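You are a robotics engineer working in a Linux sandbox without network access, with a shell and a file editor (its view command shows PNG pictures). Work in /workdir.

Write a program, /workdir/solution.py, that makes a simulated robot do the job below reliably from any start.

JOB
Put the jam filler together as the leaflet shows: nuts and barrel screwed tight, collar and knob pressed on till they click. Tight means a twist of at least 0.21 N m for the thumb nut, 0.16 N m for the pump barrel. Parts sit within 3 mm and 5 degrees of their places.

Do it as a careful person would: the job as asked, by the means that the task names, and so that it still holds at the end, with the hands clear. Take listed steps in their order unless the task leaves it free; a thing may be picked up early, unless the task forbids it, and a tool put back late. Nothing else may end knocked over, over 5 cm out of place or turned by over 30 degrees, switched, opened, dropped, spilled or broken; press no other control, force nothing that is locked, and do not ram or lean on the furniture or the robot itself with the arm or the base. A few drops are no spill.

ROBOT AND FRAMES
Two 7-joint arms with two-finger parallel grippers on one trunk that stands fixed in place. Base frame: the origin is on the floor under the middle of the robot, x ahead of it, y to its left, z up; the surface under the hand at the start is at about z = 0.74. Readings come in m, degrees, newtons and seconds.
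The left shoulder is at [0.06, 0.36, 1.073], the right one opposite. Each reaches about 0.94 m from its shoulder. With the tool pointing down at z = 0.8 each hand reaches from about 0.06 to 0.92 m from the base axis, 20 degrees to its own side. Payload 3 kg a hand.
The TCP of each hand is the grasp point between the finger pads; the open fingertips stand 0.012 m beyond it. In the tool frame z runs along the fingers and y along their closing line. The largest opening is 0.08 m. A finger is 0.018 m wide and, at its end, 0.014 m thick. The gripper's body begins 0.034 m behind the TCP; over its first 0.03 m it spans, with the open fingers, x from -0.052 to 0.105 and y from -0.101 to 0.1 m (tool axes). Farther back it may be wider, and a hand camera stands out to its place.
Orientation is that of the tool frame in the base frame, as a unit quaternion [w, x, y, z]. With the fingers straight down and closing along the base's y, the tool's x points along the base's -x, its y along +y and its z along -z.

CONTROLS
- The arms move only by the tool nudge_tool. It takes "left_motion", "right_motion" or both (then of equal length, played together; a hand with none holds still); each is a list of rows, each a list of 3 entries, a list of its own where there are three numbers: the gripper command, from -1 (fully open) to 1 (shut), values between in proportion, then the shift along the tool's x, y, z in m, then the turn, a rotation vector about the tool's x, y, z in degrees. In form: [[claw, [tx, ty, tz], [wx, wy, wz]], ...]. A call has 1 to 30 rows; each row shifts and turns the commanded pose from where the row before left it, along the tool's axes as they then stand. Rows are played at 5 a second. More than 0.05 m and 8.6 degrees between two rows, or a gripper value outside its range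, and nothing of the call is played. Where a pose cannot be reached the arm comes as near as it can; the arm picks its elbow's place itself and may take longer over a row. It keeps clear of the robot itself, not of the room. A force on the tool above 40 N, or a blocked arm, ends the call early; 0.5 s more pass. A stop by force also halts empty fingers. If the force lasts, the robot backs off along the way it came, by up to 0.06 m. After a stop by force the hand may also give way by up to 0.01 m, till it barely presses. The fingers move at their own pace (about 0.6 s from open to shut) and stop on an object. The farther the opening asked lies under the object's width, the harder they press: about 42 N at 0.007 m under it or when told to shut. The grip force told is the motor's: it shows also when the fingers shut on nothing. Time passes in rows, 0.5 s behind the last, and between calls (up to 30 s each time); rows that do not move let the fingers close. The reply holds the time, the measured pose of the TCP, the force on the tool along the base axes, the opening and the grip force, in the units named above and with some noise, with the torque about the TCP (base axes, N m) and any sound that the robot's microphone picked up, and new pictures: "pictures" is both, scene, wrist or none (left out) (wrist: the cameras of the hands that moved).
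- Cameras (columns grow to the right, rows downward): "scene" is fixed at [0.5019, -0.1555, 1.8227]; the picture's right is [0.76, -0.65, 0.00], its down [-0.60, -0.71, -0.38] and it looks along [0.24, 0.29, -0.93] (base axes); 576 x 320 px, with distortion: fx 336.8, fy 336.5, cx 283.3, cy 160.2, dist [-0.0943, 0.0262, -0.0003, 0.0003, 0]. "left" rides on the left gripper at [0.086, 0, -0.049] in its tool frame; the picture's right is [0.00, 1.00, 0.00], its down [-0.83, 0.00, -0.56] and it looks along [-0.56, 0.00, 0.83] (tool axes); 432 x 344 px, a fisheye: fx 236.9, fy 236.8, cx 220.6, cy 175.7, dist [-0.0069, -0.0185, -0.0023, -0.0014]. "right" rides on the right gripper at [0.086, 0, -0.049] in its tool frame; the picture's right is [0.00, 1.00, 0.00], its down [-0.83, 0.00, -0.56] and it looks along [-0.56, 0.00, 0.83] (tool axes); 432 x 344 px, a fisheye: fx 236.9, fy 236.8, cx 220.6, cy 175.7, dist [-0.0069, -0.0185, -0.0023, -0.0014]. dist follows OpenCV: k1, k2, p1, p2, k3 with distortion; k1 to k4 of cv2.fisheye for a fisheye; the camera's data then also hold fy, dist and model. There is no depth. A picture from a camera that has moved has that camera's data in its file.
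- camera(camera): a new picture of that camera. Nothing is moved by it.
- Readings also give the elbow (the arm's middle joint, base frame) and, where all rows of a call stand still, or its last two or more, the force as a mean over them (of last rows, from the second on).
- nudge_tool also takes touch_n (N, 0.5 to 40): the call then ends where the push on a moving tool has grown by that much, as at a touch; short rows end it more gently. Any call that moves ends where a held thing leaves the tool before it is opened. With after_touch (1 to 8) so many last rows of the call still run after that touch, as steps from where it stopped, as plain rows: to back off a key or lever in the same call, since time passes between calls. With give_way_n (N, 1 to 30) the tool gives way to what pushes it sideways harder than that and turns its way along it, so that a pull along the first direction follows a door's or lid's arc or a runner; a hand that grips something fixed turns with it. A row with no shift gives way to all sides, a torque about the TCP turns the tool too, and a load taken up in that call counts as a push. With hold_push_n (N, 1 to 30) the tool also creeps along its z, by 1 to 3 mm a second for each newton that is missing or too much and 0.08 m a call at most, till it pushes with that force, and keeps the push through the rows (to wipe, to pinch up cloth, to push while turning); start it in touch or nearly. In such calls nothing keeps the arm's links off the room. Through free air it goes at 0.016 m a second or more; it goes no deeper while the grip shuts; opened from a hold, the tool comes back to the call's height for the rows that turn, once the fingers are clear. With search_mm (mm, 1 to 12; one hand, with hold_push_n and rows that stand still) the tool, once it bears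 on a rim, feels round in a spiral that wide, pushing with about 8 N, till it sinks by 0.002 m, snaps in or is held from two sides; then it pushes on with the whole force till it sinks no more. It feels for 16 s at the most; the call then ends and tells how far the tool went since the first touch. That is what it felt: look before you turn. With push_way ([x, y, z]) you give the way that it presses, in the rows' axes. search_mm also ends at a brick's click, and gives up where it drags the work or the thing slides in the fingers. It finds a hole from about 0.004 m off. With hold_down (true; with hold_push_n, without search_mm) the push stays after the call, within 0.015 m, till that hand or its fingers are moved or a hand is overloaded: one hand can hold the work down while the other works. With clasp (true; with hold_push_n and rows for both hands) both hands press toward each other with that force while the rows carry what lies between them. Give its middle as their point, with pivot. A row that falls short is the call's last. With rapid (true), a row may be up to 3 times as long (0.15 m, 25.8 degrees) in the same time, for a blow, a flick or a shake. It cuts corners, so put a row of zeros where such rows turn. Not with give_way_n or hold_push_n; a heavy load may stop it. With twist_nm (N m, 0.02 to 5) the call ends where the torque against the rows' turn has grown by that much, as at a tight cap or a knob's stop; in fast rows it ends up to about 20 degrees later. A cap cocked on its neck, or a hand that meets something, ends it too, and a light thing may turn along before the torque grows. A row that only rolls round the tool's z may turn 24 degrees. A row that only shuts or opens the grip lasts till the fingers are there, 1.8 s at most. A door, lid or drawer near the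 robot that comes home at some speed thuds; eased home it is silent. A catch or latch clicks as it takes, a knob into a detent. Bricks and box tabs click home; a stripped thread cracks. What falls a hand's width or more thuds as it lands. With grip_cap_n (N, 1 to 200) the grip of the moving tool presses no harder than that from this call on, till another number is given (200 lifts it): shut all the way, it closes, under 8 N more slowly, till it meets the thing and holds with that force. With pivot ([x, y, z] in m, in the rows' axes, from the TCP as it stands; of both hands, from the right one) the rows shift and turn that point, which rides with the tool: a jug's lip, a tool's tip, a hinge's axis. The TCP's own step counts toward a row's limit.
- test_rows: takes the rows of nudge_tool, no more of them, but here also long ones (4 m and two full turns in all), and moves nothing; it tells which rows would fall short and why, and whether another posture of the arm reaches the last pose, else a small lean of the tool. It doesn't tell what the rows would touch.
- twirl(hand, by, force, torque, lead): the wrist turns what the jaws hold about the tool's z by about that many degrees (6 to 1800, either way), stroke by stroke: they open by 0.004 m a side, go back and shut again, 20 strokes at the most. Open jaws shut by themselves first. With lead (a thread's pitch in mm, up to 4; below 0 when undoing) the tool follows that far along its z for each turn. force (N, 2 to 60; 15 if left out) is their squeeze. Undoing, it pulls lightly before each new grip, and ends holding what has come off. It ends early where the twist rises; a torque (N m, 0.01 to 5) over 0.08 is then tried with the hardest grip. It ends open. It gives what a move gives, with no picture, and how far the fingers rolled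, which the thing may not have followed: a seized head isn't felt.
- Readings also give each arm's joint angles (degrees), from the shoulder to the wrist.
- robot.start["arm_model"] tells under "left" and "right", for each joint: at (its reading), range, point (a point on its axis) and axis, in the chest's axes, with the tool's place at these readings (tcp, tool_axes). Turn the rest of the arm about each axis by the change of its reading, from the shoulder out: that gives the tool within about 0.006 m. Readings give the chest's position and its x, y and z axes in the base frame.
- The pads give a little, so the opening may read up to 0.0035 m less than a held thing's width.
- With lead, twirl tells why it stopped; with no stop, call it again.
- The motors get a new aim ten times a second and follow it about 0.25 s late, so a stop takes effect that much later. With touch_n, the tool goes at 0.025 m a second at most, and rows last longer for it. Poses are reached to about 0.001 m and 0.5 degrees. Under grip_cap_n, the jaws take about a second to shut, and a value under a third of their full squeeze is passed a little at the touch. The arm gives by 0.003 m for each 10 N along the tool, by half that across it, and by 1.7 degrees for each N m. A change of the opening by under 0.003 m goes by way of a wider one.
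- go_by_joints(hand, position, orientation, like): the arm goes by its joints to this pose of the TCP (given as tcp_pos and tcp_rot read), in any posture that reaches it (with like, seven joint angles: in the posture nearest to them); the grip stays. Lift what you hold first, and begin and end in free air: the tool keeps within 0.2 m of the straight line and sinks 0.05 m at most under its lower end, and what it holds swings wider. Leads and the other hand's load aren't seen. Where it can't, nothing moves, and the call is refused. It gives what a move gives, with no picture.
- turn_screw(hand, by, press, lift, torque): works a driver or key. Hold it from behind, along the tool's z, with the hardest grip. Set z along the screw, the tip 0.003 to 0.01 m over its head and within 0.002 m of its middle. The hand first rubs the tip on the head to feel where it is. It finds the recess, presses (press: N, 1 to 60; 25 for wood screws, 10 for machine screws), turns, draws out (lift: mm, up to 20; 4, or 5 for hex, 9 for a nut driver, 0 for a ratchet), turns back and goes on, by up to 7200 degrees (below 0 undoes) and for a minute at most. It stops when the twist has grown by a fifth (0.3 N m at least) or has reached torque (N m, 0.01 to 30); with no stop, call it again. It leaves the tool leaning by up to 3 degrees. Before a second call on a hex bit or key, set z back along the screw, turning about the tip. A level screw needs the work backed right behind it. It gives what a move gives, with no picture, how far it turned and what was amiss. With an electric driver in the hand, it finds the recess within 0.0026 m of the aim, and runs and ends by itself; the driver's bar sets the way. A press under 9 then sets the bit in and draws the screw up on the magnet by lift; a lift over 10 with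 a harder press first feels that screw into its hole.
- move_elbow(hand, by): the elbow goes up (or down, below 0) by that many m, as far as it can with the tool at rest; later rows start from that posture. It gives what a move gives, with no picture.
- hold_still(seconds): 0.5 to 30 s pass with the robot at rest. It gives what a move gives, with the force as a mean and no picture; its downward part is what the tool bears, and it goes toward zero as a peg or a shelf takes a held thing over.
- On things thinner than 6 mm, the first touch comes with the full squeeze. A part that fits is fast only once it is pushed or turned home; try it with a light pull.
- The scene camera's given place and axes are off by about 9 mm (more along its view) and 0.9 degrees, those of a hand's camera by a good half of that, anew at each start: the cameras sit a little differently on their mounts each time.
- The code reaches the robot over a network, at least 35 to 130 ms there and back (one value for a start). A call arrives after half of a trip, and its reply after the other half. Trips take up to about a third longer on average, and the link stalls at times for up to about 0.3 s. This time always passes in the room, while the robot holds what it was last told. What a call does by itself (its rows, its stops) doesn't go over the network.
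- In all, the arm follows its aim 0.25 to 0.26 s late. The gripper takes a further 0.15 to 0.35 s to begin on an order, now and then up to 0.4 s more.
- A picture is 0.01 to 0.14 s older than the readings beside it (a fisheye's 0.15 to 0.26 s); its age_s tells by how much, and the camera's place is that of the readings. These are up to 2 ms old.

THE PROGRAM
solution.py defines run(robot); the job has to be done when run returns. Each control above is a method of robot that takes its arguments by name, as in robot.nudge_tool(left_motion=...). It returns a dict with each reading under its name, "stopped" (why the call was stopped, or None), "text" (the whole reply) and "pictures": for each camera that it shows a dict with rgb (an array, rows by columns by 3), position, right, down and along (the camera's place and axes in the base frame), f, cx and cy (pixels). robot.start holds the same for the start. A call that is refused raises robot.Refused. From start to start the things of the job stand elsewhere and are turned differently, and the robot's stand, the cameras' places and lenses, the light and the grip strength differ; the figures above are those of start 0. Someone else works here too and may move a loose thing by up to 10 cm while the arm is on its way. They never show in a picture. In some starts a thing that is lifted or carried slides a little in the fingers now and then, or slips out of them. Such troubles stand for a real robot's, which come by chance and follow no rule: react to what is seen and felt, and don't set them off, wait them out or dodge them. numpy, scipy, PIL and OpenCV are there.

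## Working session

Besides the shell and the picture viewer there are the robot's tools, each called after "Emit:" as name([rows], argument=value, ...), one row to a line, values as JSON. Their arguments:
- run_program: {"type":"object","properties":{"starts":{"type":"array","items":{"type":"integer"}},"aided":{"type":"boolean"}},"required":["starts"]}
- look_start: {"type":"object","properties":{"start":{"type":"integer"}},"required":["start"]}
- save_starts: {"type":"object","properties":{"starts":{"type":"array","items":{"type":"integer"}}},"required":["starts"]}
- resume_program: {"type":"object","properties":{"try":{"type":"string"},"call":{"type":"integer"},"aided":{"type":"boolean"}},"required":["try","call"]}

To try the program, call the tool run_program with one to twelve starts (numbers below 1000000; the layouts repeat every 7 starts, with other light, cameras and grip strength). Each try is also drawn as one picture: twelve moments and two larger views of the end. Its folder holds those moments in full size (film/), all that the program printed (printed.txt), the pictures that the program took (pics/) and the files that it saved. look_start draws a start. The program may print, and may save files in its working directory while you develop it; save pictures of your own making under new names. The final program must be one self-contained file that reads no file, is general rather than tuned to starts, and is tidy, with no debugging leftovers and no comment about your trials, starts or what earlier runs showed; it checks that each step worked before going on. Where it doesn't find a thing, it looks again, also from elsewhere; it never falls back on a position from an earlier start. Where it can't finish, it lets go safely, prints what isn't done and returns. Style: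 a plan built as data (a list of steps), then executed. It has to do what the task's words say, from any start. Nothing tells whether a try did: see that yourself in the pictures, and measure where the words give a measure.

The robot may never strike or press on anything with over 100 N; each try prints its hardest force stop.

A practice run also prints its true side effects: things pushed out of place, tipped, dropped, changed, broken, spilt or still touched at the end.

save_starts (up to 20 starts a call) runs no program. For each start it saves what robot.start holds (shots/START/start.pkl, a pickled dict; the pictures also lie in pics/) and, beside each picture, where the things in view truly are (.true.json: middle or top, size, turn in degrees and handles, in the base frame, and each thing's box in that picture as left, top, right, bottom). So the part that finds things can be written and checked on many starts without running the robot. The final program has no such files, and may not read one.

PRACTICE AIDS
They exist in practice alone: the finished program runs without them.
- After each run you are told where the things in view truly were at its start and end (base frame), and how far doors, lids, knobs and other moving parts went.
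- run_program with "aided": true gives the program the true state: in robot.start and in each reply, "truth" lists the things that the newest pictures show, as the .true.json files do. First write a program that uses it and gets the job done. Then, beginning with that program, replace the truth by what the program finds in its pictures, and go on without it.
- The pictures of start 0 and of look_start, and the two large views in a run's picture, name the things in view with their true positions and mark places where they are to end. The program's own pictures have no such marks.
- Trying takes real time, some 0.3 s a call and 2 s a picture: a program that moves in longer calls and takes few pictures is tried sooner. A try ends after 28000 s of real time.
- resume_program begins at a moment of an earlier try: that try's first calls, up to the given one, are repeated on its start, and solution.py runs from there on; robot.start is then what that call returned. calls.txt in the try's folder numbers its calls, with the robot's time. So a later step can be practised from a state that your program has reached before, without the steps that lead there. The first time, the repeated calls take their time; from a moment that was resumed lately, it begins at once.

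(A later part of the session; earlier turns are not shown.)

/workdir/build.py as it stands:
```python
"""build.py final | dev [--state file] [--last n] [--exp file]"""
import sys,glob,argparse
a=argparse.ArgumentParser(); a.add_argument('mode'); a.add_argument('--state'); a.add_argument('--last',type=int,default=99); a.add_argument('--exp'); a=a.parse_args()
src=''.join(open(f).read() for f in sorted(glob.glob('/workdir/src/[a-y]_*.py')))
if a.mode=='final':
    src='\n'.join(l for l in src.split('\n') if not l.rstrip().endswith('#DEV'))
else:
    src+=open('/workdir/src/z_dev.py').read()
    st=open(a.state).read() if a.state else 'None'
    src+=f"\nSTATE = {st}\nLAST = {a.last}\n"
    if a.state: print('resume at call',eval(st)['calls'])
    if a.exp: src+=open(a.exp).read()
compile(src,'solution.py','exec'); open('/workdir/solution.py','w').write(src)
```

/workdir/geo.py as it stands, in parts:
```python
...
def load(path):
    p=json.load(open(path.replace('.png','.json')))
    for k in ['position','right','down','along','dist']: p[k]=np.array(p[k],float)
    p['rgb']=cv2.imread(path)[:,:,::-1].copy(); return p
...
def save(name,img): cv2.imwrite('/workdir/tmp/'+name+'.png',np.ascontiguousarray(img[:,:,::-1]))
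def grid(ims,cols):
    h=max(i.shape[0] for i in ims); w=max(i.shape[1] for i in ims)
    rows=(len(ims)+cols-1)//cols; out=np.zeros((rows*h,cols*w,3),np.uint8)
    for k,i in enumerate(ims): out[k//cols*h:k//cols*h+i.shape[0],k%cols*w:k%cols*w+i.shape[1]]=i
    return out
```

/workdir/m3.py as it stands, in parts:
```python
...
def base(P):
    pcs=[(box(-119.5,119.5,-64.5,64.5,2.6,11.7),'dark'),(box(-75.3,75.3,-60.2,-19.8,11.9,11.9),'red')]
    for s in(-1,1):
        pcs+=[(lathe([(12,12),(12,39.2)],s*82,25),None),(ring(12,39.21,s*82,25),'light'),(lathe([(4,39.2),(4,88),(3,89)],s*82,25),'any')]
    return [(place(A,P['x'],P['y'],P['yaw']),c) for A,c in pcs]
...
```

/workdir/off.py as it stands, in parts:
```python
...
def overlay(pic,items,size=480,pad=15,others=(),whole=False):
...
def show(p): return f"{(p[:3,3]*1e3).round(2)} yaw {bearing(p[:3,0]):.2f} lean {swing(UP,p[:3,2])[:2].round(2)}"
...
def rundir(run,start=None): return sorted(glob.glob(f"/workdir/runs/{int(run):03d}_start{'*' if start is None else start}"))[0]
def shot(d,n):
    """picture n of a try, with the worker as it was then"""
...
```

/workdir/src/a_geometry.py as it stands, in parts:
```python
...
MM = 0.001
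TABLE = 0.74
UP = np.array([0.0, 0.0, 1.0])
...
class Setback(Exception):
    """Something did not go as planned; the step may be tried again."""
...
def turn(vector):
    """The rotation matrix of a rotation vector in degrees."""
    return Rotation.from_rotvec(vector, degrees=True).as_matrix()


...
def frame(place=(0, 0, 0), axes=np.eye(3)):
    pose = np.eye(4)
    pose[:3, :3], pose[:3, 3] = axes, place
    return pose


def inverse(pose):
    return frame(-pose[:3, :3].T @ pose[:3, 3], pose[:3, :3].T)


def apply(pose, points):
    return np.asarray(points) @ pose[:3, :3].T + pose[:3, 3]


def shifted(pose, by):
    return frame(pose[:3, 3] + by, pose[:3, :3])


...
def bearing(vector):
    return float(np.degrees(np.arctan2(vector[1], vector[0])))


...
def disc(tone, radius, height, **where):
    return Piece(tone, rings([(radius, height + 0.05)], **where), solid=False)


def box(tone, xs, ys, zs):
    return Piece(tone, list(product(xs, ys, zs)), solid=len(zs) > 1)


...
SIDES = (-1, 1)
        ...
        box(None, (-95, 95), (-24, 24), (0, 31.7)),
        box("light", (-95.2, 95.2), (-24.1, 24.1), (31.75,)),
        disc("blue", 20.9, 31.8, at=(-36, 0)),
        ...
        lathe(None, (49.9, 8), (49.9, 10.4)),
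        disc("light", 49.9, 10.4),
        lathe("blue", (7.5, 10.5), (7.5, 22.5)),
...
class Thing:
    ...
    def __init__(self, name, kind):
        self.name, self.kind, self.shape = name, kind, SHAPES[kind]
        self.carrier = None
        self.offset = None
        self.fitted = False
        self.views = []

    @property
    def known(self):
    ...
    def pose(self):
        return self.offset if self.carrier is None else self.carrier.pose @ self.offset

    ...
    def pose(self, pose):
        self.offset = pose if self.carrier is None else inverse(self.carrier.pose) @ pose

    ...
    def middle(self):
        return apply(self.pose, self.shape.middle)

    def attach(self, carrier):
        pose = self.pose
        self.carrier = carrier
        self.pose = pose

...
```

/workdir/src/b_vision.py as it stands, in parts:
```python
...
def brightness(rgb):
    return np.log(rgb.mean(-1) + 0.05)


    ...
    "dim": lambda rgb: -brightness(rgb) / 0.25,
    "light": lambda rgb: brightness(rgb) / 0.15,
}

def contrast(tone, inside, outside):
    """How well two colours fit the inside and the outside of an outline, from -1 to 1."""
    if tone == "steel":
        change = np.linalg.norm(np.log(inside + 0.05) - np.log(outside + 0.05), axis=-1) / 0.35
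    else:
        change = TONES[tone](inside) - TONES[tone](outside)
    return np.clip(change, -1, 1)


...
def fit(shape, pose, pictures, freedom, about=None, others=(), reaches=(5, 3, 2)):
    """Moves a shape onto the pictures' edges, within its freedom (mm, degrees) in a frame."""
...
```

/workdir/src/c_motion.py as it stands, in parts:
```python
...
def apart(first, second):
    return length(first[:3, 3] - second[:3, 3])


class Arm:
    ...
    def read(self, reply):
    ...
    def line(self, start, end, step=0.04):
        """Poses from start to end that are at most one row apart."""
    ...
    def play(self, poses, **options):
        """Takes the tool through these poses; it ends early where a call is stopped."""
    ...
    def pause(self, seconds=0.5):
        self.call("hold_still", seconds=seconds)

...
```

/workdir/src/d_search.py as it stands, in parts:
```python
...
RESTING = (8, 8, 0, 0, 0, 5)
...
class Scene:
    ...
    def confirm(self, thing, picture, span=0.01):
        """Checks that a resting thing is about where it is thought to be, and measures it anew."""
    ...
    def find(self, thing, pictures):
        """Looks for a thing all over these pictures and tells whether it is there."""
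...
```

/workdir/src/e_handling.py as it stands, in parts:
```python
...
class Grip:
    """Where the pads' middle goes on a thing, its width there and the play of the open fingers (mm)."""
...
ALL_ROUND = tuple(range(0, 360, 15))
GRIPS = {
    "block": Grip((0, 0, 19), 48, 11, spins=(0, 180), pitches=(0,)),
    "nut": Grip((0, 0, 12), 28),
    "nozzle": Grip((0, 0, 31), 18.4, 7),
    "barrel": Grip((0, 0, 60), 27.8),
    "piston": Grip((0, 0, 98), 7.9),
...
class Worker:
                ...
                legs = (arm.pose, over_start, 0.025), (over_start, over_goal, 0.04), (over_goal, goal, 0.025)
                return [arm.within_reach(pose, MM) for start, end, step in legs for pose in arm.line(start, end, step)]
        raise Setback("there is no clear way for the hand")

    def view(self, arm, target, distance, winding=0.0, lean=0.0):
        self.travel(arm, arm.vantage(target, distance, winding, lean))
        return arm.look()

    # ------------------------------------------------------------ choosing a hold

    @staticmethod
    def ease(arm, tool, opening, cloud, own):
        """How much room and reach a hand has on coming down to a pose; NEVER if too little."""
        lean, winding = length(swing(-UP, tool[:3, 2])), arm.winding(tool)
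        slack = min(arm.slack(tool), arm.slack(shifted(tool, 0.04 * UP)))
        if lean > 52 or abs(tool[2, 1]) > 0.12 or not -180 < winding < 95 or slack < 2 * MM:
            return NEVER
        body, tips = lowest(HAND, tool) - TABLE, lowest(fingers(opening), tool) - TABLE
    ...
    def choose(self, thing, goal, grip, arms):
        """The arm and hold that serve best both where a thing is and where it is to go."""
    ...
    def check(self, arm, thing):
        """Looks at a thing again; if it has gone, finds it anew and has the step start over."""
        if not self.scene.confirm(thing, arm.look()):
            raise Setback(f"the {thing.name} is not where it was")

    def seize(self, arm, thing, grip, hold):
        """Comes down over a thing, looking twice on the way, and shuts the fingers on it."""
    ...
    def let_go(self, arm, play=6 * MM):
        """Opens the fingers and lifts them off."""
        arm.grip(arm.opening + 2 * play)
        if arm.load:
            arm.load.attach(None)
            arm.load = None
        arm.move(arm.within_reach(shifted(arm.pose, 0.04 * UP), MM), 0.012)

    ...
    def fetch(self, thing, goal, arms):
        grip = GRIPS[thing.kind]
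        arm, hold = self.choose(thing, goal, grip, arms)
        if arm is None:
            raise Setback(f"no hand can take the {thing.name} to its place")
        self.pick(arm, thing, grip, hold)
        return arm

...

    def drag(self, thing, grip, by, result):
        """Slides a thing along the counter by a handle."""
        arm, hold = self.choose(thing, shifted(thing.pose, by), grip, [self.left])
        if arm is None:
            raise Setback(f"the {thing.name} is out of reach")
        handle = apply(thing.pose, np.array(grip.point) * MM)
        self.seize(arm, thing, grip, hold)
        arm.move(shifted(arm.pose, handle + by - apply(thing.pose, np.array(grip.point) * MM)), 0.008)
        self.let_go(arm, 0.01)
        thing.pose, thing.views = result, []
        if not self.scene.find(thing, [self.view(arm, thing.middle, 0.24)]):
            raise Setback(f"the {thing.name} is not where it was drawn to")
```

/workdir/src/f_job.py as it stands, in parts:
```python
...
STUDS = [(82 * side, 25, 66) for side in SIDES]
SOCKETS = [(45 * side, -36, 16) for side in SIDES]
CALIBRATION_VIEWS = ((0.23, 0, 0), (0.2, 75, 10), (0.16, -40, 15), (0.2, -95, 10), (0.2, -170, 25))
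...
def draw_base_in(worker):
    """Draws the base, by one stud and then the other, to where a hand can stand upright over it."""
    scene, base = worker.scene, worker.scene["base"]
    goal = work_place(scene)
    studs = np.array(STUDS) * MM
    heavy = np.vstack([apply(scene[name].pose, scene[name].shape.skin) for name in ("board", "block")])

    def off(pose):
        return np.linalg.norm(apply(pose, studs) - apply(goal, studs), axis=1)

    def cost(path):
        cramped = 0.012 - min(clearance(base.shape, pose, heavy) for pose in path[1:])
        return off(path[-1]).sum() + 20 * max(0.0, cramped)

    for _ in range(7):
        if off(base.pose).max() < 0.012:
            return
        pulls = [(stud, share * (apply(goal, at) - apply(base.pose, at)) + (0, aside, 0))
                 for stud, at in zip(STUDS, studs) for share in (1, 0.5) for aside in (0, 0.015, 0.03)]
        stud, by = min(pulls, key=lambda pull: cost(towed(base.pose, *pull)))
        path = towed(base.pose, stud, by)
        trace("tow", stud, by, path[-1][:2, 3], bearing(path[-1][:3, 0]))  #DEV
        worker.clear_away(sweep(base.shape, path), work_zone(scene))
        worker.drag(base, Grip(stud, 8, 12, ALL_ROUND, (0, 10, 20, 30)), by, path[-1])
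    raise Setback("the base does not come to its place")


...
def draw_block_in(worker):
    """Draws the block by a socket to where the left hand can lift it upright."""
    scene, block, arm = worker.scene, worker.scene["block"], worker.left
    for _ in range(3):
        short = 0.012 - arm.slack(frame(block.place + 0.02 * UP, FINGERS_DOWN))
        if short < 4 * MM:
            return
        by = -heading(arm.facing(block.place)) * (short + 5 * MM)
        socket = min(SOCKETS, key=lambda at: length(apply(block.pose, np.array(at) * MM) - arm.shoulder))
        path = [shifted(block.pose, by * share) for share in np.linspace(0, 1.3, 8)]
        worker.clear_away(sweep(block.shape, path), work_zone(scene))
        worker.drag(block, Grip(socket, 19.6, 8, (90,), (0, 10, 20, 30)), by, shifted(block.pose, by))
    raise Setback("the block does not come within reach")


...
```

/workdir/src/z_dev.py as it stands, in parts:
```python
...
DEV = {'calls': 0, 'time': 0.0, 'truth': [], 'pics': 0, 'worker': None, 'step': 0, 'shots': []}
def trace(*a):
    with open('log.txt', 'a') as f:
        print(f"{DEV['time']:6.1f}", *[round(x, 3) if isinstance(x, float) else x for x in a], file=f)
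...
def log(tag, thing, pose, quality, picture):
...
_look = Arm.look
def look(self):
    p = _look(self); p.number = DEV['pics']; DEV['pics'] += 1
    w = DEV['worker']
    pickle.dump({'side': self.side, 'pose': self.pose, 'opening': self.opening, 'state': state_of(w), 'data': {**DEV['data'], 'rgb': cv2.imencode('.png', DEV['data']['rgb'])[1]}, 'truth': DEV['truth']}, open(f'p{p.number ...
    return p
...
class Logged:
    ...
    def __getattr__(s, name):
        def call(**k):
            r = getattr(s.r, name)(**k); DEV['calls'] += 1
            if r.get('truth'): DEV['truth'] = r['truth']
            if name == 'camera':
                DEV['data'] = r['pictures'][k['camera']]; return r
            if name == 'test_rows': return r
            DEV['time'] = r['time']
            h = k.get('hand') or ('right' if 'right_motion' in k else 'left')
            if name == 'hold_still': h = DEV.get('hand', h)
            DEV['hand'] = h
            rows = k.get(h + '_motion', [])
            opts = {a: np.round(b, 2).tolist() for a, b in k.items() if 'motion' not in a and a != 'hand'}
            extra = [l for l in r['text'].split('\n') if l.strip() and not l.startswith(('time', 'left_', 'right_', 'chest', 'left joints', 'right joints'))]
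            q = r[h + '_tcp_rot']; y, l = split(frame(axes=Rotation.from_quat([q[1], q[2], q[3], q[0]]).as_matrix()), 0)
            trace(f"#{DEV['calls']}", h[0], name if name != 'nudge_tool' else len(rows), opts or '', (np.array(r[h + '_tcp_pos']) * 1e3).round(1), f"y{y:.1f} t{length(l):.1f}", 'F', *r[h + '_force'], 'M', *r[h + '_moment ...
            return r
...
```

View /workdir/runs/010_start5/film.png

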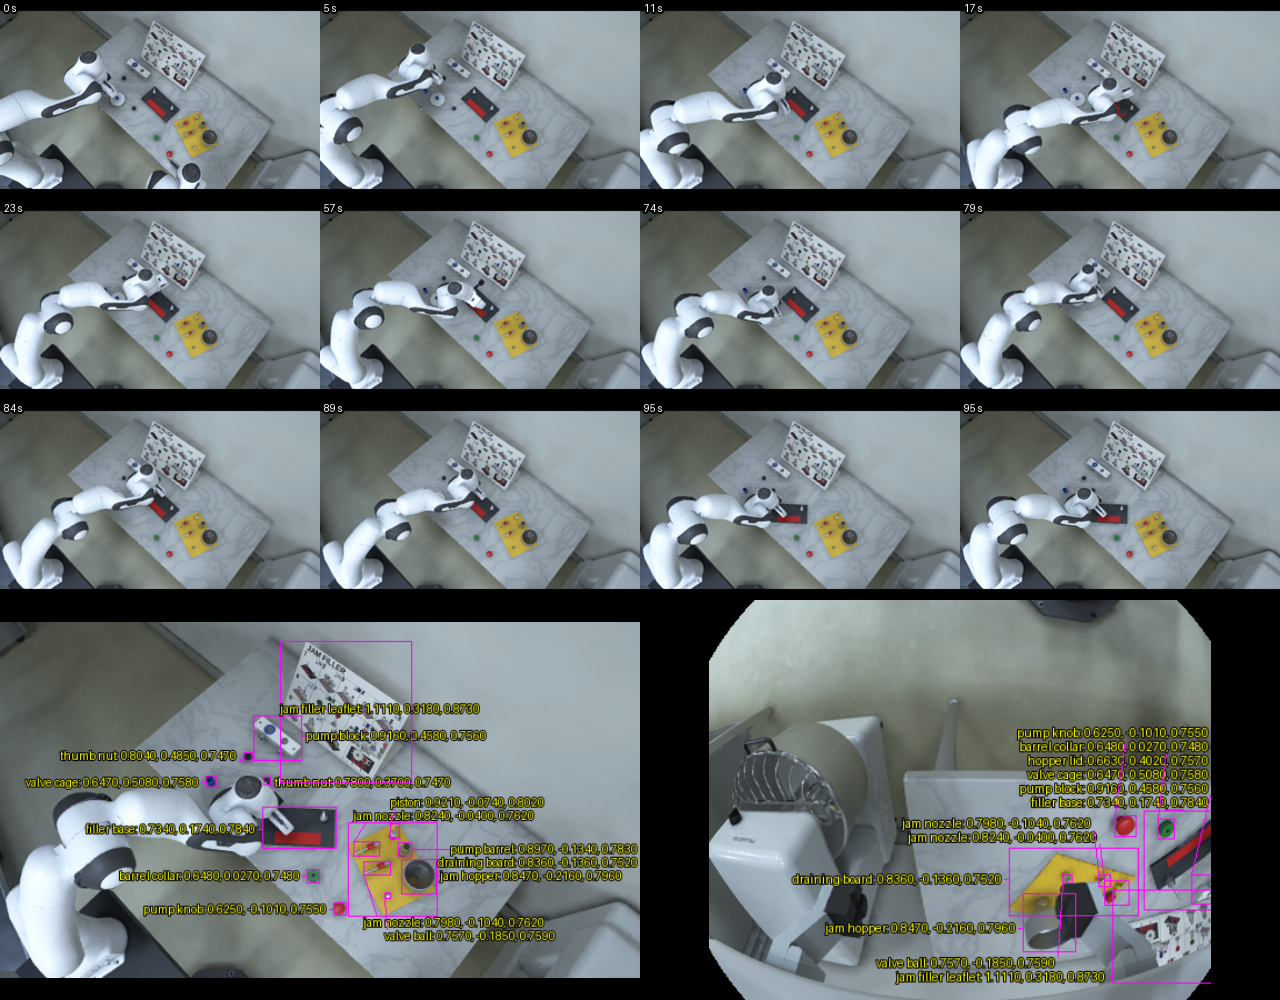

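```bash
cd /workdir && grep '#40' runs/010_start5/log.txt | cut -c1-200; grep -n "#2[0-9] \|stud\|drag" runs/006_start0/printed.txt | head -5; tail -22 runs/006_start0/printed.txt | cut -c1-190; cat runs/010_start5/calls.txt | tail -2
```

```text
  95.4 #40 l 23  [696.5 253.4 809.8] y-3.5 t9.6 F -0.4 0.9 1.5 M 0.02 0.04 -0.11 w 7.5 39.4 stops so far: 1, the hardest at 40 N stopped in row 23 (left hand): the force on the tool passed its limit a
{'name': 'filler base', 'centre': [0.757, 0.19, 0.784], 'size': [0.24, 0.13, 0.089], 'yaw': -61.0, 'tilt': 0, 'foot_top_z': [0.74, 0.829]}
  51.0 move l p [0.819  0.1305 0.8773] e [ 0.4  0.1 -2.7] [0.2  0.04 0.05] F [-0.1, -0.2, 0.1] M [-0.05, 0.01, -0.03] w 0.0796 0.0 
  52.4 move l p [0.8198 0.1289 0.8096] e [ 1.2 -1.5 -0.4] [0.2  0.04 0.05] F [0.1, -0.1, 0.3] M [-0.03, -0.04, 0.0] w 0.0796 0.1 
  54.0 grip l p [0.8202 0.13   0.8096] e [ 1.6 -0.4 -0.4] [0.07 0.06 0.15] F [1.5, 2.1, -0.4] M [-0.09, 0.03, 0.04] w 0.0072 42.0 
  56.7 move l p [0.7405 0.1288 0.8097] e [ 1.9 -1.6 -0.3] [-0.04 -0.05 -0.1 ] F [7.9, -4.7, 1.1] M [-0.01, -0.25, -0.02] w 0.0073 42.1 
  58.8 grip l p [0.7403 0.1287 0.8097] e [ 1.7 -1.7 -0.3] [-0.02 -0.05 -0.22] F [0.0, 0.3, 0.3] M [0.0, 0.0, -0.02] w 0.0801 0.0 
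  59.8 move l p [0.7371 0.1307 0.8903] e [-1.5  0.3  0.3] [-0.02 -0.05 -0.22] F [1.1, 0.2, 0.1] M [-0.02, -0.03, 0.0] w 0.0801 0.1 
{'name': 'filler base', 'centre': [0.695, 0.201, 0.784], 'size': [0.24, 0.13, 0.089], 'yaw': -75.0, 'tilt': 0, 'foot_top_z': [0.74, 0.829]}
  62.1 move l p [0.8602 0.4225 0.88  ] e [-0.3 -0.9  0. ] [-0.06 -0.09 -0.36] F [0.5, 0.1, 0.1] M [0.04, -0.01, 0.01] w 0.0801 0.2 
  63.2 move l p [0.8796 0.423  0.8306] e [-0.9 -0.4  0.6] [ 0.05 -0.1  -0.35] F [0.1, 0.4, 0.4] M [0.01, -0.01, 0.02] w 0.0801 0.1 
  64.6 grip l p [0.8794 0.4228 0.83  ] e [-1.1 -0.6  0. ] [ 0.04 -0.1  -0.24] F [0.5, -0.5, -0.5] M [0.02, 0.04, -0.02] w 0.0399 0.1 
  66.7 move l p [0.8802 0.4227 0.758 ] e [-0.3 -0.7 -2. ] [ 0.05  0.02 -0.22] F [0.4, 0.3, -0.5] M [0.05, -0.06, 0.04] w 0.0399 0.2 
  68.1 grip l p [0.8798 0.4226 0.7579] e [-0.7 -0.8 -2.1] [ 0.05  0.01 -0.24] F [0.5, -0.4, -0.4] M [-0.03, 0.02, 0.01] w 0.0 32.5 
  69.7 still l p [0.8798 0.4226 0.7579] e [-0.7 -0.8 -2.1] [ 0.04 -0.1  -0.24] F [0.4, 0.3, 0.2] M [0.03, -0.01, 0.0] w 0.0 32.4 
  70.9 move l p [0.8803 0.4224 0.7634] e [-0.2 -1.  -1.6] [ 0.04 -0.1  -0.24] F [-0.2, 0.8, -0.1] M [0.0, 0.02, 0.03] w 0.0 32.6 
  72.5 still l p [0.8803 0.4224 0.7633] e [-0.2 -1.  -1.7] [ 0.04 -0.1  -0.24] F [-0.3, 0.9, -0.1] M [-0.03, 0.02, -0.03] w 0.0 32.4 
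  74.7 move l p [0.8805 0.4224 0.7792] e [-0.  -1.  -0.8] [ 0.04 -0.1  -0.24] F [0.0, -1.0, -0.2] M [0.02, 0.02, -0.02] w 0.0 32.1 
  76.3 still l p [0.8804 0.4224 0.779 ] e [-0.1 -1.  -1. ] [ 0.04 -0.1  -0.24] F [-0.2, -0.8, -0.9] M [0.0, -0.01, 0.01] w 0.0 32.5 
{'name': 'pump block', 'centre': [0.923, 0.408, 0.756], 'size': [0.19, 0.066, 0.032], 'yaw': -109.0, 'tilt': 0, 'foot_top_z': [0.74, 0.772]}
  78.2 move l p [0.8796 0.4221 0.7583] e [-0.9 -1.3 -1.7] [ 0.05  0.01 -0.24] F [0.0, -0.6, 0.4] M [-0.01, 0.0, 0.0] w 0.0 32.0 
  79.4 grip l p [0.8798 0.4222 0.7585] e [-0.7 -1.2 -1.5] [ 0.05  0.01 -0.24] F [0.1, -0.4, 0.2] M [0.02, 0.04, 0.02] w 0.04 0.1 
  80.6 move l p [0.8815 0.4229 0.8578] e [ 1.  -0.5 -2.2] [ 0.17  0.01 -0.21] F [0.6, -0.3, -1.7] M [-0.01, -0.02, -0.01] w 0.04 0.1 
39 90.4 s nudge_tool
40 95.4 s nudge_tool
```

```bash
cd /workdir && mkdir -p exp && cat > exp/e1.py <<'E'
def experiment(w):
    a=w.left; a.claw=1.0; base=w.scene['base']
    p0=a.pose.copy(); far=a.pose[1,3]>0.2
    by=np.array([-0.184,0.01,0]) if far else np.array([-0.09,-0.004,0]); n=10 if far else 6
    for k in range(1,n+1):
        a.play(a.line(a.pose,shifted(p0,by*k/n),0.008))
        if k%2==0:
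            a.look(); t=[t for t in DEV['truth'] if t['name']=='filler base'][0]
            P=frame([*t['centre'][:2],0.74],turn(UP*t['yaw'])); s=apply(P,np.array(STUDS[0 if far else 1])*MM)
            trace('stud in tool',apply(inverse(a.pose),s)/MM,t['tilt'],t['foot_top_z'])
E
python3 build.py dev --state runs/010_start1/state_1.txt --exp exp/e1.py
```

```text
resume at call 19
```

Emit:
resume_program(try="010_start1", call=25, aided=true)

```text
start 1: the program ran to its end; ended at 78 s after 9 calls; force stops 0; side effects: none; picture: runs/011_start1/film.png
truly, at the start (base frame, m): filler base middle [0.757, 0.166, 0.784], turned -62.0 degrees; pump block middle [0.87, 0.479, 0.756], turned -108.0 degrees; jam nozzle middle [0.747, -0.043, 0.762], turned -87.0 degrees; jam nozzle middle [0.75, -0.113, 0.762], turned -87.0 degrees; valve cage middle [0.775, 0.49, 0.758], turned -79.0 degrees; valve ball middle [0.747, -0.203, 0.759], turned -87.0 degrees; jam hopper middle [0.842, -0.194, 0.796], turned -87.0 degrees; hopper lid middle [0.672, 0.452, 0.757], turned -77.0 degrees; piston middle [0.85, -0.033, 0.802], turned -87.0 degrees; thumb nut middle [0.7, 0.338, 0.747], turned -94.0 degrees; thumb nut middle [0.877, 0.343, 0.747], turned -88.0 degrees; pump barrel middle [0.853, -0.098, 0.783], turned -87.0 degrees; barrel collar middle [0.586, 0.006, 0.748], turned -89.0 degrees; pump knob middle [0.64, -0.087, 0.755], turned -95.0 degrees
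truly, at the end (base frame, m): filler base middle [0.703, 0.174, 0.784], turned -79.0 degrees; pump block middle [0.87, 0.479, 0.756], turned -108.0 degrees; jam nozzle middle [0.747, -0.043, 0.762], turned -87.0 degrees; jam nozzle middle [0.75, -0.113, 0.762], turned -87.0 degrees; valve cage middle [0.775, 0.49, 0.758], turned -79.0 degrees; valve ball middle [0.747, -0.203, 0.759], turned -87.0 degrees; jam hopper middle [0.842, -0.194, 0.796], turned -87.0 degrees; hopper lid middle [0.672, 0.452, 0.757], turned -77.0 degrees; piston middle [0.85, -0.033, 0.802], turned -87.0 degrees; thumb nut middle [0.7, 0.338, 0.747], turned -94.0 degrees; thumb nut middle [0.877, 0.343, 0.747], turned -88.0 degrees; pump barrel middle [0.853, -0.098, 0.783], turned -87.0 degrees; barrel collar middle [0.586, 0.006, 0.748], turned -89.0 degrees; pump knob middle [0.64, -0.087, 0.755], turned -95.0 degrees; draining board middle [0.799, -0.126, 0.752], turned -87.0 degrees; jam filler leaflet middle [1.127, 0.285, 0.873], turned -92.0 degrees
stop
step 1 time 77.4 pics 3 real 12
```

Emit:
resume_program(try="010_start5", call=39, aided=true)

```text
start 5: the program ran to its end; ended at 103 s after 15 calls; force stops 0; side effects: filler foot is still touched; picture: runs/012_start5/film.png
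truly, at the start (base frame, m): filler base middle [0.832, 0.165, 0.784], turned -93.0 degrees; pump block middle [0.916, 0.458, 0.756], turned -89.0 degrees; jam nozzle middle [0.824, -0.04, 0.762], turned -112.0 degrees; jam nozzle middle [0.798, -0.104, 0.762], turned -112.0 degrees; valve cage middle [0.647, 0.508, 0.758], turned -123.0 degrees; valve ball middle [0.757, -0.185, 0.759], turned -112.0 degrees; jam hopper middle [0.847, -0.216, 0.796], turned -112.0 degrees; hopper lid middle [0.663, 0.402, 0.757], turned -98.0 degrees; piston middle [0.921, -0.074, 0.802], turned -112.0 degrees; thumb nut middle [0.691, 0.272, 0.747], turned -70.0 degrees; thumb nut middle [0.804, 0.485, 0.747], turned -97.0 degrees; pump barrel middle [0.897, -0.134, 0.783], turned -112.0 degrees; barrel collar middle [0.648, 0.027, 0.748], turned -77.0 degrees; pump knob middle [0.625, -0.101, 0.755], turned -114.0 degrees; draining board middle [0.836, -0.136, 0.752], turned -112.0 degrees
truly, at the end (base frame, m): filler base middle [0.723, 0.179, 0.784], turned -45.0 degrees; pump block middle [0.916, 0.458, 0.756], turned -89.0 degrees; jam nozzle middle [0.824, -0.04, 0.762], turned -112.0 degrees; jam nozzle middle [0.798, -0.104, 0.762], turned -112.0 degrees; valve cage middle [0.647, 0.508, 0.758], turned -123.0 degrees; valve ball middle [0.757, -0.185, 0.759], turned -112.0 degrees; jam hopper middle [0.847, -0.216, 0.796], turned -112.0 degrees; hopper lid middle [0.663, 0.402, 0.757], turned -98.0 degrees; piston middle [0.921, -0.074, 0.802], turned -112.0 degrees; thumb nut middle [0.78, 0.37, 0.747], turned -47.0 degrees; thumb nut middle [0.804, 0.485, 0.747], turned -97.0 degrees; pump barrel middle [0.897, -0.134, 0.783], turned -112.0 degrees; barrel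 collar middle [0.648, 0.027, 0.748], turned -77.0 degrees; pump knob middle [0.625, -0.101, 0.755], turned -114.0 degrees; draining board middle [0.836, -0.136, 0.752], turned -112.0 degrees; jam filler leaflet middle [1.111, 0.318, 0.873], turned -88.0 degrees
stop
step 1 time 103.3 pics 5 real 21
```

```bash
cd /workdir && ls runs | tail -3; V=1 ./lg 11 1; V=1 ./lg 12 5
```

```text
010_start5
011_start1
012_start5
 71.8 #20 l 2 [805.4 105.8 808.9] y-17.7 t10.4 F 9.2 -1.4 2.9 M 0.18 -0.21 -0.02 w 7.3 21.3
 72.9 #21 l 3 [787.2 105.7 808.5] y-17.3 t9.8 F 9.6 -5.1 0.4 M -0.06 -0.08 -0.07 w 7.3 22.2
 72.9 stud in tool [-3.6106 -0.2076 3.1638] 0 [0.74, 0.829]
 74.0 #23 l 2 [772.2 104.8 808.7] y-17.7 t10.1 F 7.2 -2.2 -0.6 M -0.07 0.07 -0.02 w 7.4 21.4
 75.0 #24 l 2 [757.9 103.1 808.3] y-17.7 t10.2 F 8.6 -3.4 0.9 M -0.01 -0.03 -0.01 w 7.4 22.4
 75.0 stud in tool [-6.7981 0.0184 3.5635] 0 [0.74, 0.829]
 76.1 #26 l 2 [742.2 101.9 808.4] y-17.2 t10.1 F 9.5 -4.8 -0.1 M 0.02 -0.1 -0.02 w 7.3 22.0
 77.4 #27 l 2 [725.4 103.2 809. ] y-17.5 t9.9 F 0.2 0.7 -0.1 M 0.01 0.01 -0.01 w 0.3 17.0 stopped in row 2 (left hand): the held thing left the tool; the commanded pose is now the measured one
 77.4 stud in tool [-17.6556 0.6757 6.1189] 0 [0.74, 0.829]
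 92.6 #20 l 3 [843.7 248.7 808.3] y-3.3 t9.8 F 7.2 3.3 0.4 M -0.09 0.26 0.0 w 7.5 38.8
 93.7 #21 l 3 [822.2 248.4 808.4] y-3.3 t9.8 F 5.6 6.2 0.4 M 0.11 0.12 -0.02 w 7.4 39.5
 93.7 stud in tool [-1.1854 0.1324 2.6389] 0 [0.74, 0.829]
 95.0 #23 l 3 [804.8 247.8 808.2] y-3.6 t9.4 F 5.7 4.3 -0.7 M -0.15 -0.02 0.04 w 7.3 38.5
 96.1 #24 l 3 [787.9 248.6 808.2] y-3.7 t9.9 F 5.1 4.0 0.1 M -0.19 -0.25 0.12 w 7.3 38.9
 96.1 stud in tool [-2.1025 0.2728 2.5992] 0 [0.74, 0.829]
 97.4 #26 l 3 [768.1 249.2 808.3] y-3.5 t9.8 F 7.0 -0.1 0.6 M -0.28 0.17 0.12 w 7.4 38.5
 98.5 #27 l 3 [750. 249.1 808.3] y-4.0 t9.5 F 6.3 -2.4 -1.0 M -0.09 0.04 0.04 w 7.4 38.5
 98.5 stud in tool [-1.6124 0.4557 2.6027] 0 [0.74, 0.829]
 99.7 #29 l 3 [730.6 252.1 808.7] y-3.6 t9.2 F 6.0 -4.4 0.5 M -0.07 0.25 -0.03 w 7.4 38.8
 100.9 #30 l 3 [713.9 253.9 808.5] y-3.6 t9.6 F 7.4 -3.5 0.1 M -0.2 0.2 -0.08 w 7.3 38.9
 100.9 stud in tool [-3.6339 0.3926 3.1529] 0 [0.74, 0.829]
 102.2 #32 l 3 [694.1 254.6 808.6] y-3.6 t9.9 F 1.8 -1.5 -0.1 M -0.45 0.13 -0.02 w 7.3 38.7
 103.3 #33 l 3 [678.3 255. 808.5] y-3.3 t10.1 F 9.0 -3.9 0.4 M -0.22 -0.09 0.06 w 7.3 39.0
 103.3 stud in tool [-3.9009 -0.0923 3.2334] 0 [0.74, 0.829]
```

```bash
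cd /workdir && python3 - <<'E'
s=open('src/e_handling.py').read()
old=s[s.index('    def drag('):]
new='''    def drag(self, thing, grips, by, result):
        """Slides a thing along the counter by a handle, with the first of these grips that will do."""
        for grip in grips:
            arm, hold = self.choose(thing, shifted(thing.pose, by), grip, [self.left])
            if arm:
                break
        else:
            raise Setback(f"the {thing.name} is out of reach")
        self.seize(arm, thing, grip, hold)
        arm.play(arm.line(arm.pose, shifted(arm.pose, by), 5 * MM))
        self.let_go(arm, 0.012)
        thing.pose, thing.views = result, []
        if not self.scene.find(thing, [self.view(arm, thing.middle, 0.24)]):
            raise Setback(f"the {thing.name} is not where it was drawn to")
'''
s=s.replace(old,new); open('src/e_handling.py','w').write(s)
s=open('src/f_job.py').read()
s=s.replace("""        worker.drag(base, Grip(stud, 8, 12, ALL_ROUND, (0, 10, 20, 30)), by, path[-1])
""","""        across = bearing(by) - bearing(base.pose[:3, 0]) + 90
        grips = [Grip(stud, 8, 12, tuple(across + end + side * askew for end in (0, 180) for side in SIDES),
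                      (-30, -20, -10, 0, 10, 20, 30)) for askew in (0, 20, 40, 60)]
        worker.drag(base, grips, by, path[-1])
""").replace("worker.drag(block, Grip(socket, 19.6, 8, (90,), (0, 10, 20, 30)), by,","worker.drag(block, [Grip(socket, 19.6, 8, (90,), (0, 10, 20, 30))], by,")
s=s.replace("if off(base.pose).max() < 0.012:","if off(base.pose).max() < 0.015:")
open('src/f_job.py','w').write(s)
E
python3 build.py dev
```

```text
(no output)
```

Emit:
run_program(starts=[5,1], aided=true)

```text
start 5: the program ran to its end; ended at 70 s after 27 calls; force stops 0; side effects: none; picture: runs/013_start5/film.png
truly, at the start (base frame, m): filler base middle [0.832, 0.165, 0.784], turned -93.0 degrees; pump block middle [0.916, 0.458, 0.756], turned -89.0 degrees; jam nozzle middle [0.824, -0.04, 0.762], turned -112.0 degrees; jam nozzle middle [0.798, -0.104, 0.762], turned -112.0 degrees; valve cage middle [0.647, 0.508, 0.758], turned -123.0 degrees; valve ball middle [0.757, -0.185, 0.759], turned -112.0 degrees; jam hopper middle [0.847, -0.216, 0.796], turned -112.0 degrees; hopper lid middle [0.663, 0.402, 0.757], turned -98.0 degrees; piston middle [0.921, -0.074, 0.802], turned -112.0 degrees; thumb nut middle [0.691, 0.272, 0.747], turned -70.0 degrees; thumb nut middle [0.804, 0.485, 0.747], turned -97.0 degrees; pump barrel middle [0.897, -0.134, 0.783], turned -112.0 degrees; barrel collar middle [0.648, 0.027, 0.748], turned -77.0 degrees; pump knob middle [0.625, -0.101, 0.755], turned -114.0 degrees; draining board middle [0.836, -0.136, 0.752], turned -112.0 degrees
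truly, at the end (base frame, m): filler base middle [0.832, 0.165, 0.784], turned -93.0 degrees; pump block middle [0.916, 0.458, 0.756], turned -89.0 degrees; jam nozzle middle [0.824, -0.04, 0.762], turned -112.0 degrees; jam nozzle middle [0.798, -0.104, 0.762], turned -112.0 degrees; valve cage middle [0.647, 0.508, 0.758], turned -123.0 degrees; valve ball middle [0.757, -0.185, 0.759], turned -112.0 degrees; jam hopper middle [0.847, -0.216, 0.796], turned -112.0 degrees; hopper lid middle [0.663, 0.402, 0.757], turned -98.0 degrees; piston middle [0.921, -0.074, 0.802], turned -112.0 degrees; thumb nut middle [0.741, 0.324, 0.747], turned -53.0 degrees; thumb nut middle [0.804, 0.485, 0.747], turned -97.0 degrees; pump barrel middle [0.897, -0.134, 0.783], turned -112.0 degrees; barrel collar middle [0.648, 0.027, 0.748], turned -77.0 degrees; pump knob middle [0.625, -0.101, 0.755], turned -114.0 degrees; jam filler leaflet middle [1.111, 0.318, 0.873], turned -88.0 degrees
~~~~~~~~~^^^^^^^^^^^^^^^^^^^^^^^^^^^^^^^^^^^^^^^^^^
  File "solution.py", line 1052, in set_down
    self.travel(arm, shifted(tool, 0.012 * UP))
    ~~~~~~~~~~~^^^^^^^^^^^^^^^^^^^^^^^^^^^^^^^^
  File "solution.py", line 924, in travel
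    arm.follow(self.route(arm, goal))
    ~~~~~~~~~~^^^^^^^^^^^^^^^^^^^^^^^
  File "solution.py", line 692, in follow
    raise Setback(f"the {self.side} hand did not arrive ({self.stopped or 'out of reach'})")
<run_path>.Setback: the left hand did not arrive (stopped in row 8 (left hand): the held thing left the tool; the commanded pose is now the measured one)

step 1 time 69.5 pics 10 real 83

start 1: the program ran to its end; ended at 131 s after 61 calls; force stops 0; side effects: none; picture: runs/013_start1/film.png
truly, at the start (base frame, m): filler base middle [0.757, 0.166, 0.784], turned -62.0 degrees; pump block middle [0.87, 0.479, 0.756], turned -108.0 degrees; jam nozzle middle [0.747, -0.043, 0.762], turned -87.0 degrees; jam nozzle middle [0.75, -0.113, 0.762], turned -87.0 degrees; valve cage middle [0.775, 0.49, 0.758], turned -79.0 degrees; valve ball middle [0.747, -0.203, 0.759], turned -87.0 degrees; jam hopper middle [0.842, -0.194, 0.796], turned -87.0 degrees; hopper lid middle [0.672, 0.452, 0.757], turned -77.0 degrees; piston middle [0.85, -0.033, 0.802], turned -87.0 degrees; thumb nut middle [0.7, 0.338, 0.747], turned -94.0 degrees; thumb nut middle [0.877, 0.343, 0.747], turned -88.0 degrees; pump barrel middle [0.853, -0.098, 0.783], turned -87.0 degrees; barrel collar middle [0.586, 0.006, 0.748], turned -89.0 degrees; pump knob middle [0.64, -0.087, 0.755], turned -95.0 degrees
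truly, at the end (base frame, m): filler base middle [0.676, 0.172, 0.784], turned -71.0 degrees; pump block middle [0.871, 0.479, 0.756], turned -108.0 degrees; jam nozzle middle [0.747, -0.043, 0.762], turned -87.0 degrees; jam nozzle middle [0.75, -0.113, 0.762], turned -87.0 degrees; valve cage middle [0.775, 0.49, 0.758], turned -79.0 degrees; valve ball middle [0.747, -0.203, 0.759], turned -87.0 degrees; jam hopper middle [0.842, -0.194, 0.796], turned -87.0 degrees; hopper lid middle [0.672, 0.452, 0.757], turned -77.0 degrees; piston middle [0.85, -0.033, 0.802], turned -87.0 degrees; thumb nut middle [0.7, 0.338, 0.747], turned -94.0 degrees; thumb nut middle [0.877, 0.343, 0.747], turned -88.0 degrees; pump barrel middle [0.853, -0.098, 0.783], turned -87.0 degrees; barrel collar middle [0.586, 0.006, 0.748], turned -89.0 degrees; pump knob middle [0.64, -0.087, 0.755], turned -95.0 degrees; jam filler leaflet middle [1.127, 0.285, 0.873], turned -92.0 degrees
ils)
    ~~~~~~^^^^^^^^^^^^^^^^^^
  File "solution.py", line 1205, in draw_block_in
    worker.drag(block, [Grip(socket, 19.6, 8, (90,), (0, 10, 20, 30))], by, shifted(block.pose, by))
    ~~~~~~~~~~~^^^^^^^^^^^^^^^^^^^^^^^^^^^^^^^^^^^^^^^^^^^^^^^^^^^^^^^^^^^^^^^^^^^^^^^^^^^^^^^^^^^^^
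  File "solution.py", line 1091, in drag
    self.seize(arm, thing, grip, hold)
    ~~~~~~~~~~^^^^^^^^^^^^^^^^^^^^^^^^
  File "solution.py", line 1004, in seize
    raise Setback(f"the fingers met something on their way to the {thing.name}")
<run_path>.Setback: the fingers met something on their way to the block

step 3 time 130.6 pics 20 real 149
```

```bash
cd /workdir; ./lg 13 5 '=====.1' | grep -v "confirm base" | head -40; echo; ./lg 13 1 '=====.1' | grep -v "confirm base"| head -40
```

```text
 26.6 ===== 1 draw the base within reach
 50.6 tow (-82, 25, 66) [-0.1939 0.0098 0. ] [0.7142 0.1838] -39.967
 50.6 aside right nut [0.6908 0.2731 0.74 ] [0.781 0.3729 0.74 ]
 50.6 choose right nut left 47.888 (-14.32293902244507, array([ 0., -0., 0.]))
 60.5 confirm right nut q 0.99 pic 8 [689.3 272.8 740. ] yaw -0.1 d [-1.5 -0.3 0. ] err [-1.7 0.8 0.3] tyaw -70.0 ttilt 0
 64.3 confirm right nut q 0.97 pic 9 [690.1 272.7 740. ] yaw -1.6 d [ 0.9 -0.1 0. ] err [-0.9 0.7 0.3] tyaw -70.0 ttilt 0
 69.5 #27 l 8 [782.4 373.7 767.1] y-0.1 t0.4 F 0.1 0.7 -0.2 M 0.01 -0.03 -0.02 w 0.2 30.0 stopped in row 8 (left hand): the held thing left the tool; the commanded pose is now the measured one
 69.5 Traceback (most recent call last):
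 File "solution.py", line 1376, in run
 try: _run(robot)
 ~~~~^^^^^^^
 File "solution.py", line 1299, in run
 action(worker, *details)
 ~~~~~~^^^^^^^^^^^^^^^^^^
 File "solution.py", line 1180, in draw_base_in
 worker.clear_away(sweep(base.shape, path), work_zone(scene))
 ~~~~~~~~~~~~~~~~~^^^^^^^^^^^^^^^^^^^^^^^^^^^^^^^^^^^^^^^^^^^
 File "solution.py", line 1081, in clear_away
 self.set_down(self.fetch(thing, spot, self.arms), spot)
 ~~~~~~~~~~~~~^^^^^^^^^^^^^^^^^^^^^^^^^^^^^^^^^^^^^^^^^^
 File "solution.py", line 1052, in set_down
 self.travel(arm, shifted(tool, 0.012 * UP))
 ~~~~~~~~~~~^^^^^^^^^^^^^^^^^^^^^^^^^^^^^^^^
 File "solution.py", line 924, in travel
 arm.follow(self.route(arm, goal))
 ~~~~~~~~~~^^^^^^^^^^^^^^^^^^^^^^^
 File "solution.py", line 692, in follow
 raise Setback(f"the {self.side} hand did not arrive ({self.stopped or 'out of reach'})")
<run_path>.Setback: the left hand did not arrive (stopped in row 8 (left hand): the held thing left the tool; the commanded pose is now the measured one)


 27.2 ===== 1 draw the base within reach
 52.2 tow (82, 25, 66) [-0.0882 -0.0047 0. ] [0.6957 0.1802] -83.68
 52.2 choose base left 45.313 (-86.92279125349785, array([-9.9856, -0.5368, 0. ]))
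 73.8 tow (-82, 25, 66) [-0.031 -0.0048 -0. ] [0.6764 0.1699] -71.073
 73.8 choose base left 47.838 (-81.27927059458295, array([ 0., -0., 0.]))
 90.7 ===== 2 calibrate the right camera
 112.7 calibrated right 0.95 [-4.0216 -3.3342 4.7076] [-0.2768 0.4946 -0.5554]
 112.7 ===== 3 draw the block within reach
 115.3 choose block left 49.261 (-18.393151983368426, array([ 0., -0., 0.]))
 126.8 confirm block q 0.61 pic 19 [881.1 476.5 740. ] yaw -108.6 d [2.5 0.4 0. ] err [ 2.5 0.4 -0.1] tyaw -108.0 ttilt 0
 130.6 #61 l 11 {'touch_n': 4} [833.2 443.9 767.8] y-18.8 t0.1 F 0.2 0.2 0.2 M -0.02 0.01 0.03 w 36.3 0.0 TOUCH10
 130.6 Traceback (most recent call last):
 File "solution.py", line 1376, in run
 try: _run(robot)
 ~~~~^^^^^^^
 File "solution.py", line 1299, in run
 action(worker, *details)
 ~~~~~~^^^^^^^^^^^^^^^^^^
 File "solution.py", line 1205, in draw_block_in
 worker.drag(block, [Grip(socket, 19.6, 8, (90,), (0, 10, 20, 30))], by, shifted(block.pose, by))
 ~~~~~~~~~~~^^^^^^^^^^^^^^^^^^^^^^^^^^^^^^^^^^^^^^^^^^^^^^^^^^^^^^^^^^^^^^^^^^^^^^^^^^^^^^^^^^^^^
 File "solution.py", line 1091, in drag
 self.seize(arm, thing, grip, hold)
 ~~~~~~~~~~^^^^^^^^^^^^^^^^^^^^^^^^
 File "solution.py", line 1004, in seize
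 raise Setback(f"the fingers met something on their way to the {thing.name}")
<run_path>.Setback: the fingers met something on their way to the block
```

```bash
cd /workdir && python3 -c "
from off import *
d=rundir(13,1); p=shot(d,19); b=p.W.scene['block']
print(show(b.pose))
pose,q=fit(b.shape,b.pose,[p],RESTING); print(show(pose),q)
pose2,q=fit(b.shape,pose,[p],RESTING); print(show(pose2),q)
save('a',grid([overlay(p,[(b.shape,b.pose)],760),overlay(p,[(b.shape,pose)],760)],2))
"; grep "found block" runs/013_start1/log.txt | cut -c1-150
```

```text
[878.54 476.18 740.  ] yaw -108.39 lean [0. 0.]
[881.05 476.54 740.  ] yaw -108.59 lean [0. 0.] 0.6137548685073853
[881.22 476.97 740.  ] yaw -108.64 lean [0. 0.] 0.6024929285049438
  27.2    found block q 0.90 pic 0 [878.5 476.2 740. ] yaw -108.4 lean [0. 0.] d  err [ 0.   0.  -0.1] tyaw -108.0 ttilt 0
```

View /workdir/tmp/a.png

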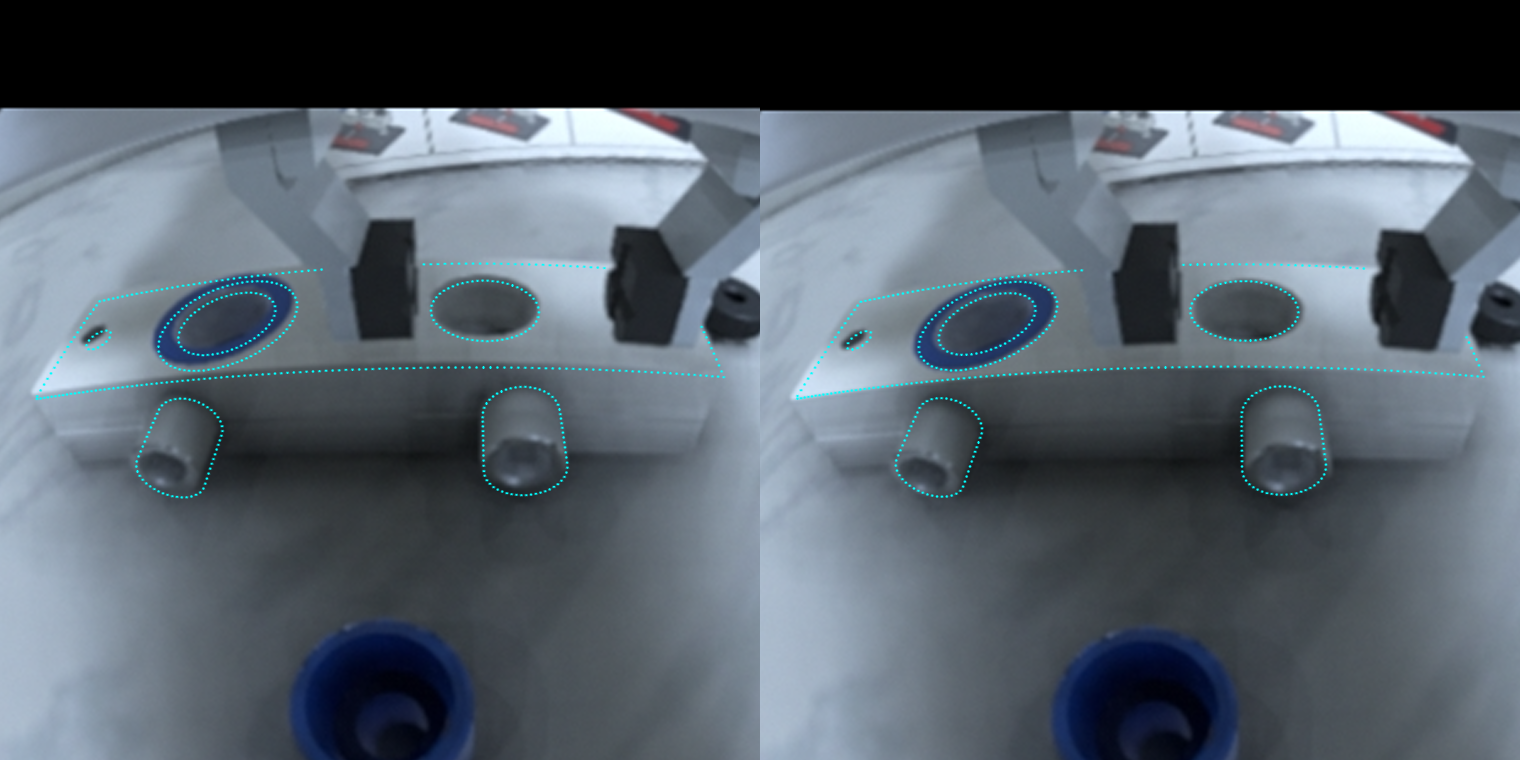

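```bash
cd /workdir && cat > ed.py <<'E'
def sub(f,*pairs):
    p=f'/workdir/src/{f}' ; import glob; p=glob.glob(p+'*')[0]; s=open(p).read()
    for a,b in zip(pairs[::2],pairs[1::2]):
        assert s.count(a)==1,(f,s.count(a),a[:70]); s=s.replace(a,b)
    open(p,'w').write(s)
def between(f,a,b,new):
    import glob; p=glob.glob(f'/workdir/src/{f}*')[0]; s=open(p).read()
    assert s.count(a)==1,(f,s.count(a),a); i=s.index(a); j=len(s) if b is None else s.index(b,i+1)
    open(p,'w').write(s[:i]+new+s[j:])
E
python3 - <<'E'
import sys; sys.path.insert(0,'/workdir')
from ed import *
sub('c_',"""    def look(self):
""","""    def look(self):
        self.pause()
""")
sub('a_','box("light", (-95.2','box("faint", (-95.2','disc("light", 49.9','disc("faint", 49.9',
"        self.views = []\n","        self.views = []\n        self.last_seen = None\n",
'''    def attach(self, carrier):''','''    def lose(self):
        self.last_seen = np.r_[self.middle[:2], TABLE]
        self.carrier, self.offset, self.fitted, self.views = None, None, False, []

    def attach(self, carrier):''')
sub('b_','''    "light": lambda rgb: brightness(rgb) / 0.15,
}''','''}
PLAIN = {"steel": 0.35, "faint": 0.2}''','''    if tone == "steel":
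        change = np.linalg.norm(np.log(inside + 0.05) - np.log(outside + 0.05), axis=-1) / 0.35''','''    if tone in PLAIN:
        change = np.linalg.norm(np.log(inside + 0.05) - np.log(outside + 0.05), axis=-1) / PLAIN[tone]''')
sub('e_','''        if not self.scene.confirm(thing, arm.look()):
''','''        if not self.scene.confirm(thing, arm.look()):
            thing.lose()
''','''    # ------------------------------------------------------------ choosing a hold
''','''    def locate(self, thing):
        """Looks for a lost thing, first round where it was last seen and then all along the counter."""
        near = thing.last_seen
        targets = [(near, 0.26, winding) for winding in (0, -70, 60)]
        targets += [(np.array([self.scene.front + 0.26, y, TABLE]), 0.34, 0) for y in (0.5, 0.25, 0, -0.25)]
        pictures = []
        for target, distance, winding in targets:
            arm = self.left if target[1] > 0 else self.right
            pictures.append(self.view(arm, target, distance, winding))
            if len(pictures) > 1 and self.scene.find(thing, pictures):
                return
        raise Setback(f"the {thing.name} is nowhere to be seen")

    def recover(self):
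        """Gets the hands out of whatever went wrong."""
        for arm in self.arms:
            arm.pause()
            if arm.load and arm.opening / MM < GRIPS[arm.load.kind].width - 3:
                arm.load.lose()
                arm.load = None
            if arm.load is None and apart(arm.pose, arm.rest) > 0.03:
                self.let_go(arm)

    # ------------------------------------------------------------ choosing a hold
''','''        grip = GRIPS[thing.kind]
        arm, hold = self.choose(thing, goal, grip, arms)''','''        grip = GRIPS[thing.kind]
        arm, hold = self.choose(thing, goal, grip, arms)''')
sub('f_',"(45 * side, -36, 16)","(45 * side, -39, 16)",'''        action(worker, *details)
''','''        for attempt in range(4):
            try:
                if attempt:
                    worker.recover()
                    for thing in worker.scene.things.values():
                        if not thing.known and thing.last_seen is not None:
                            worker.locate(thing)
                action(worker, *details)
                break
            except Setback as setback:
                trace("SETBACK", setback)  #DEV
                print(f"{title}: {setback}")
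        else:
            return
''')
sub('z_',"            if name == 'test_rows': return r\n","            if name == 'test_rows': return r\n            if name == 'hold_still' and k['seconds'] == 0.5: DEV['time'] = r['time']; return r\n")
E
python3 build.py dev
```

```text
(no output)
```

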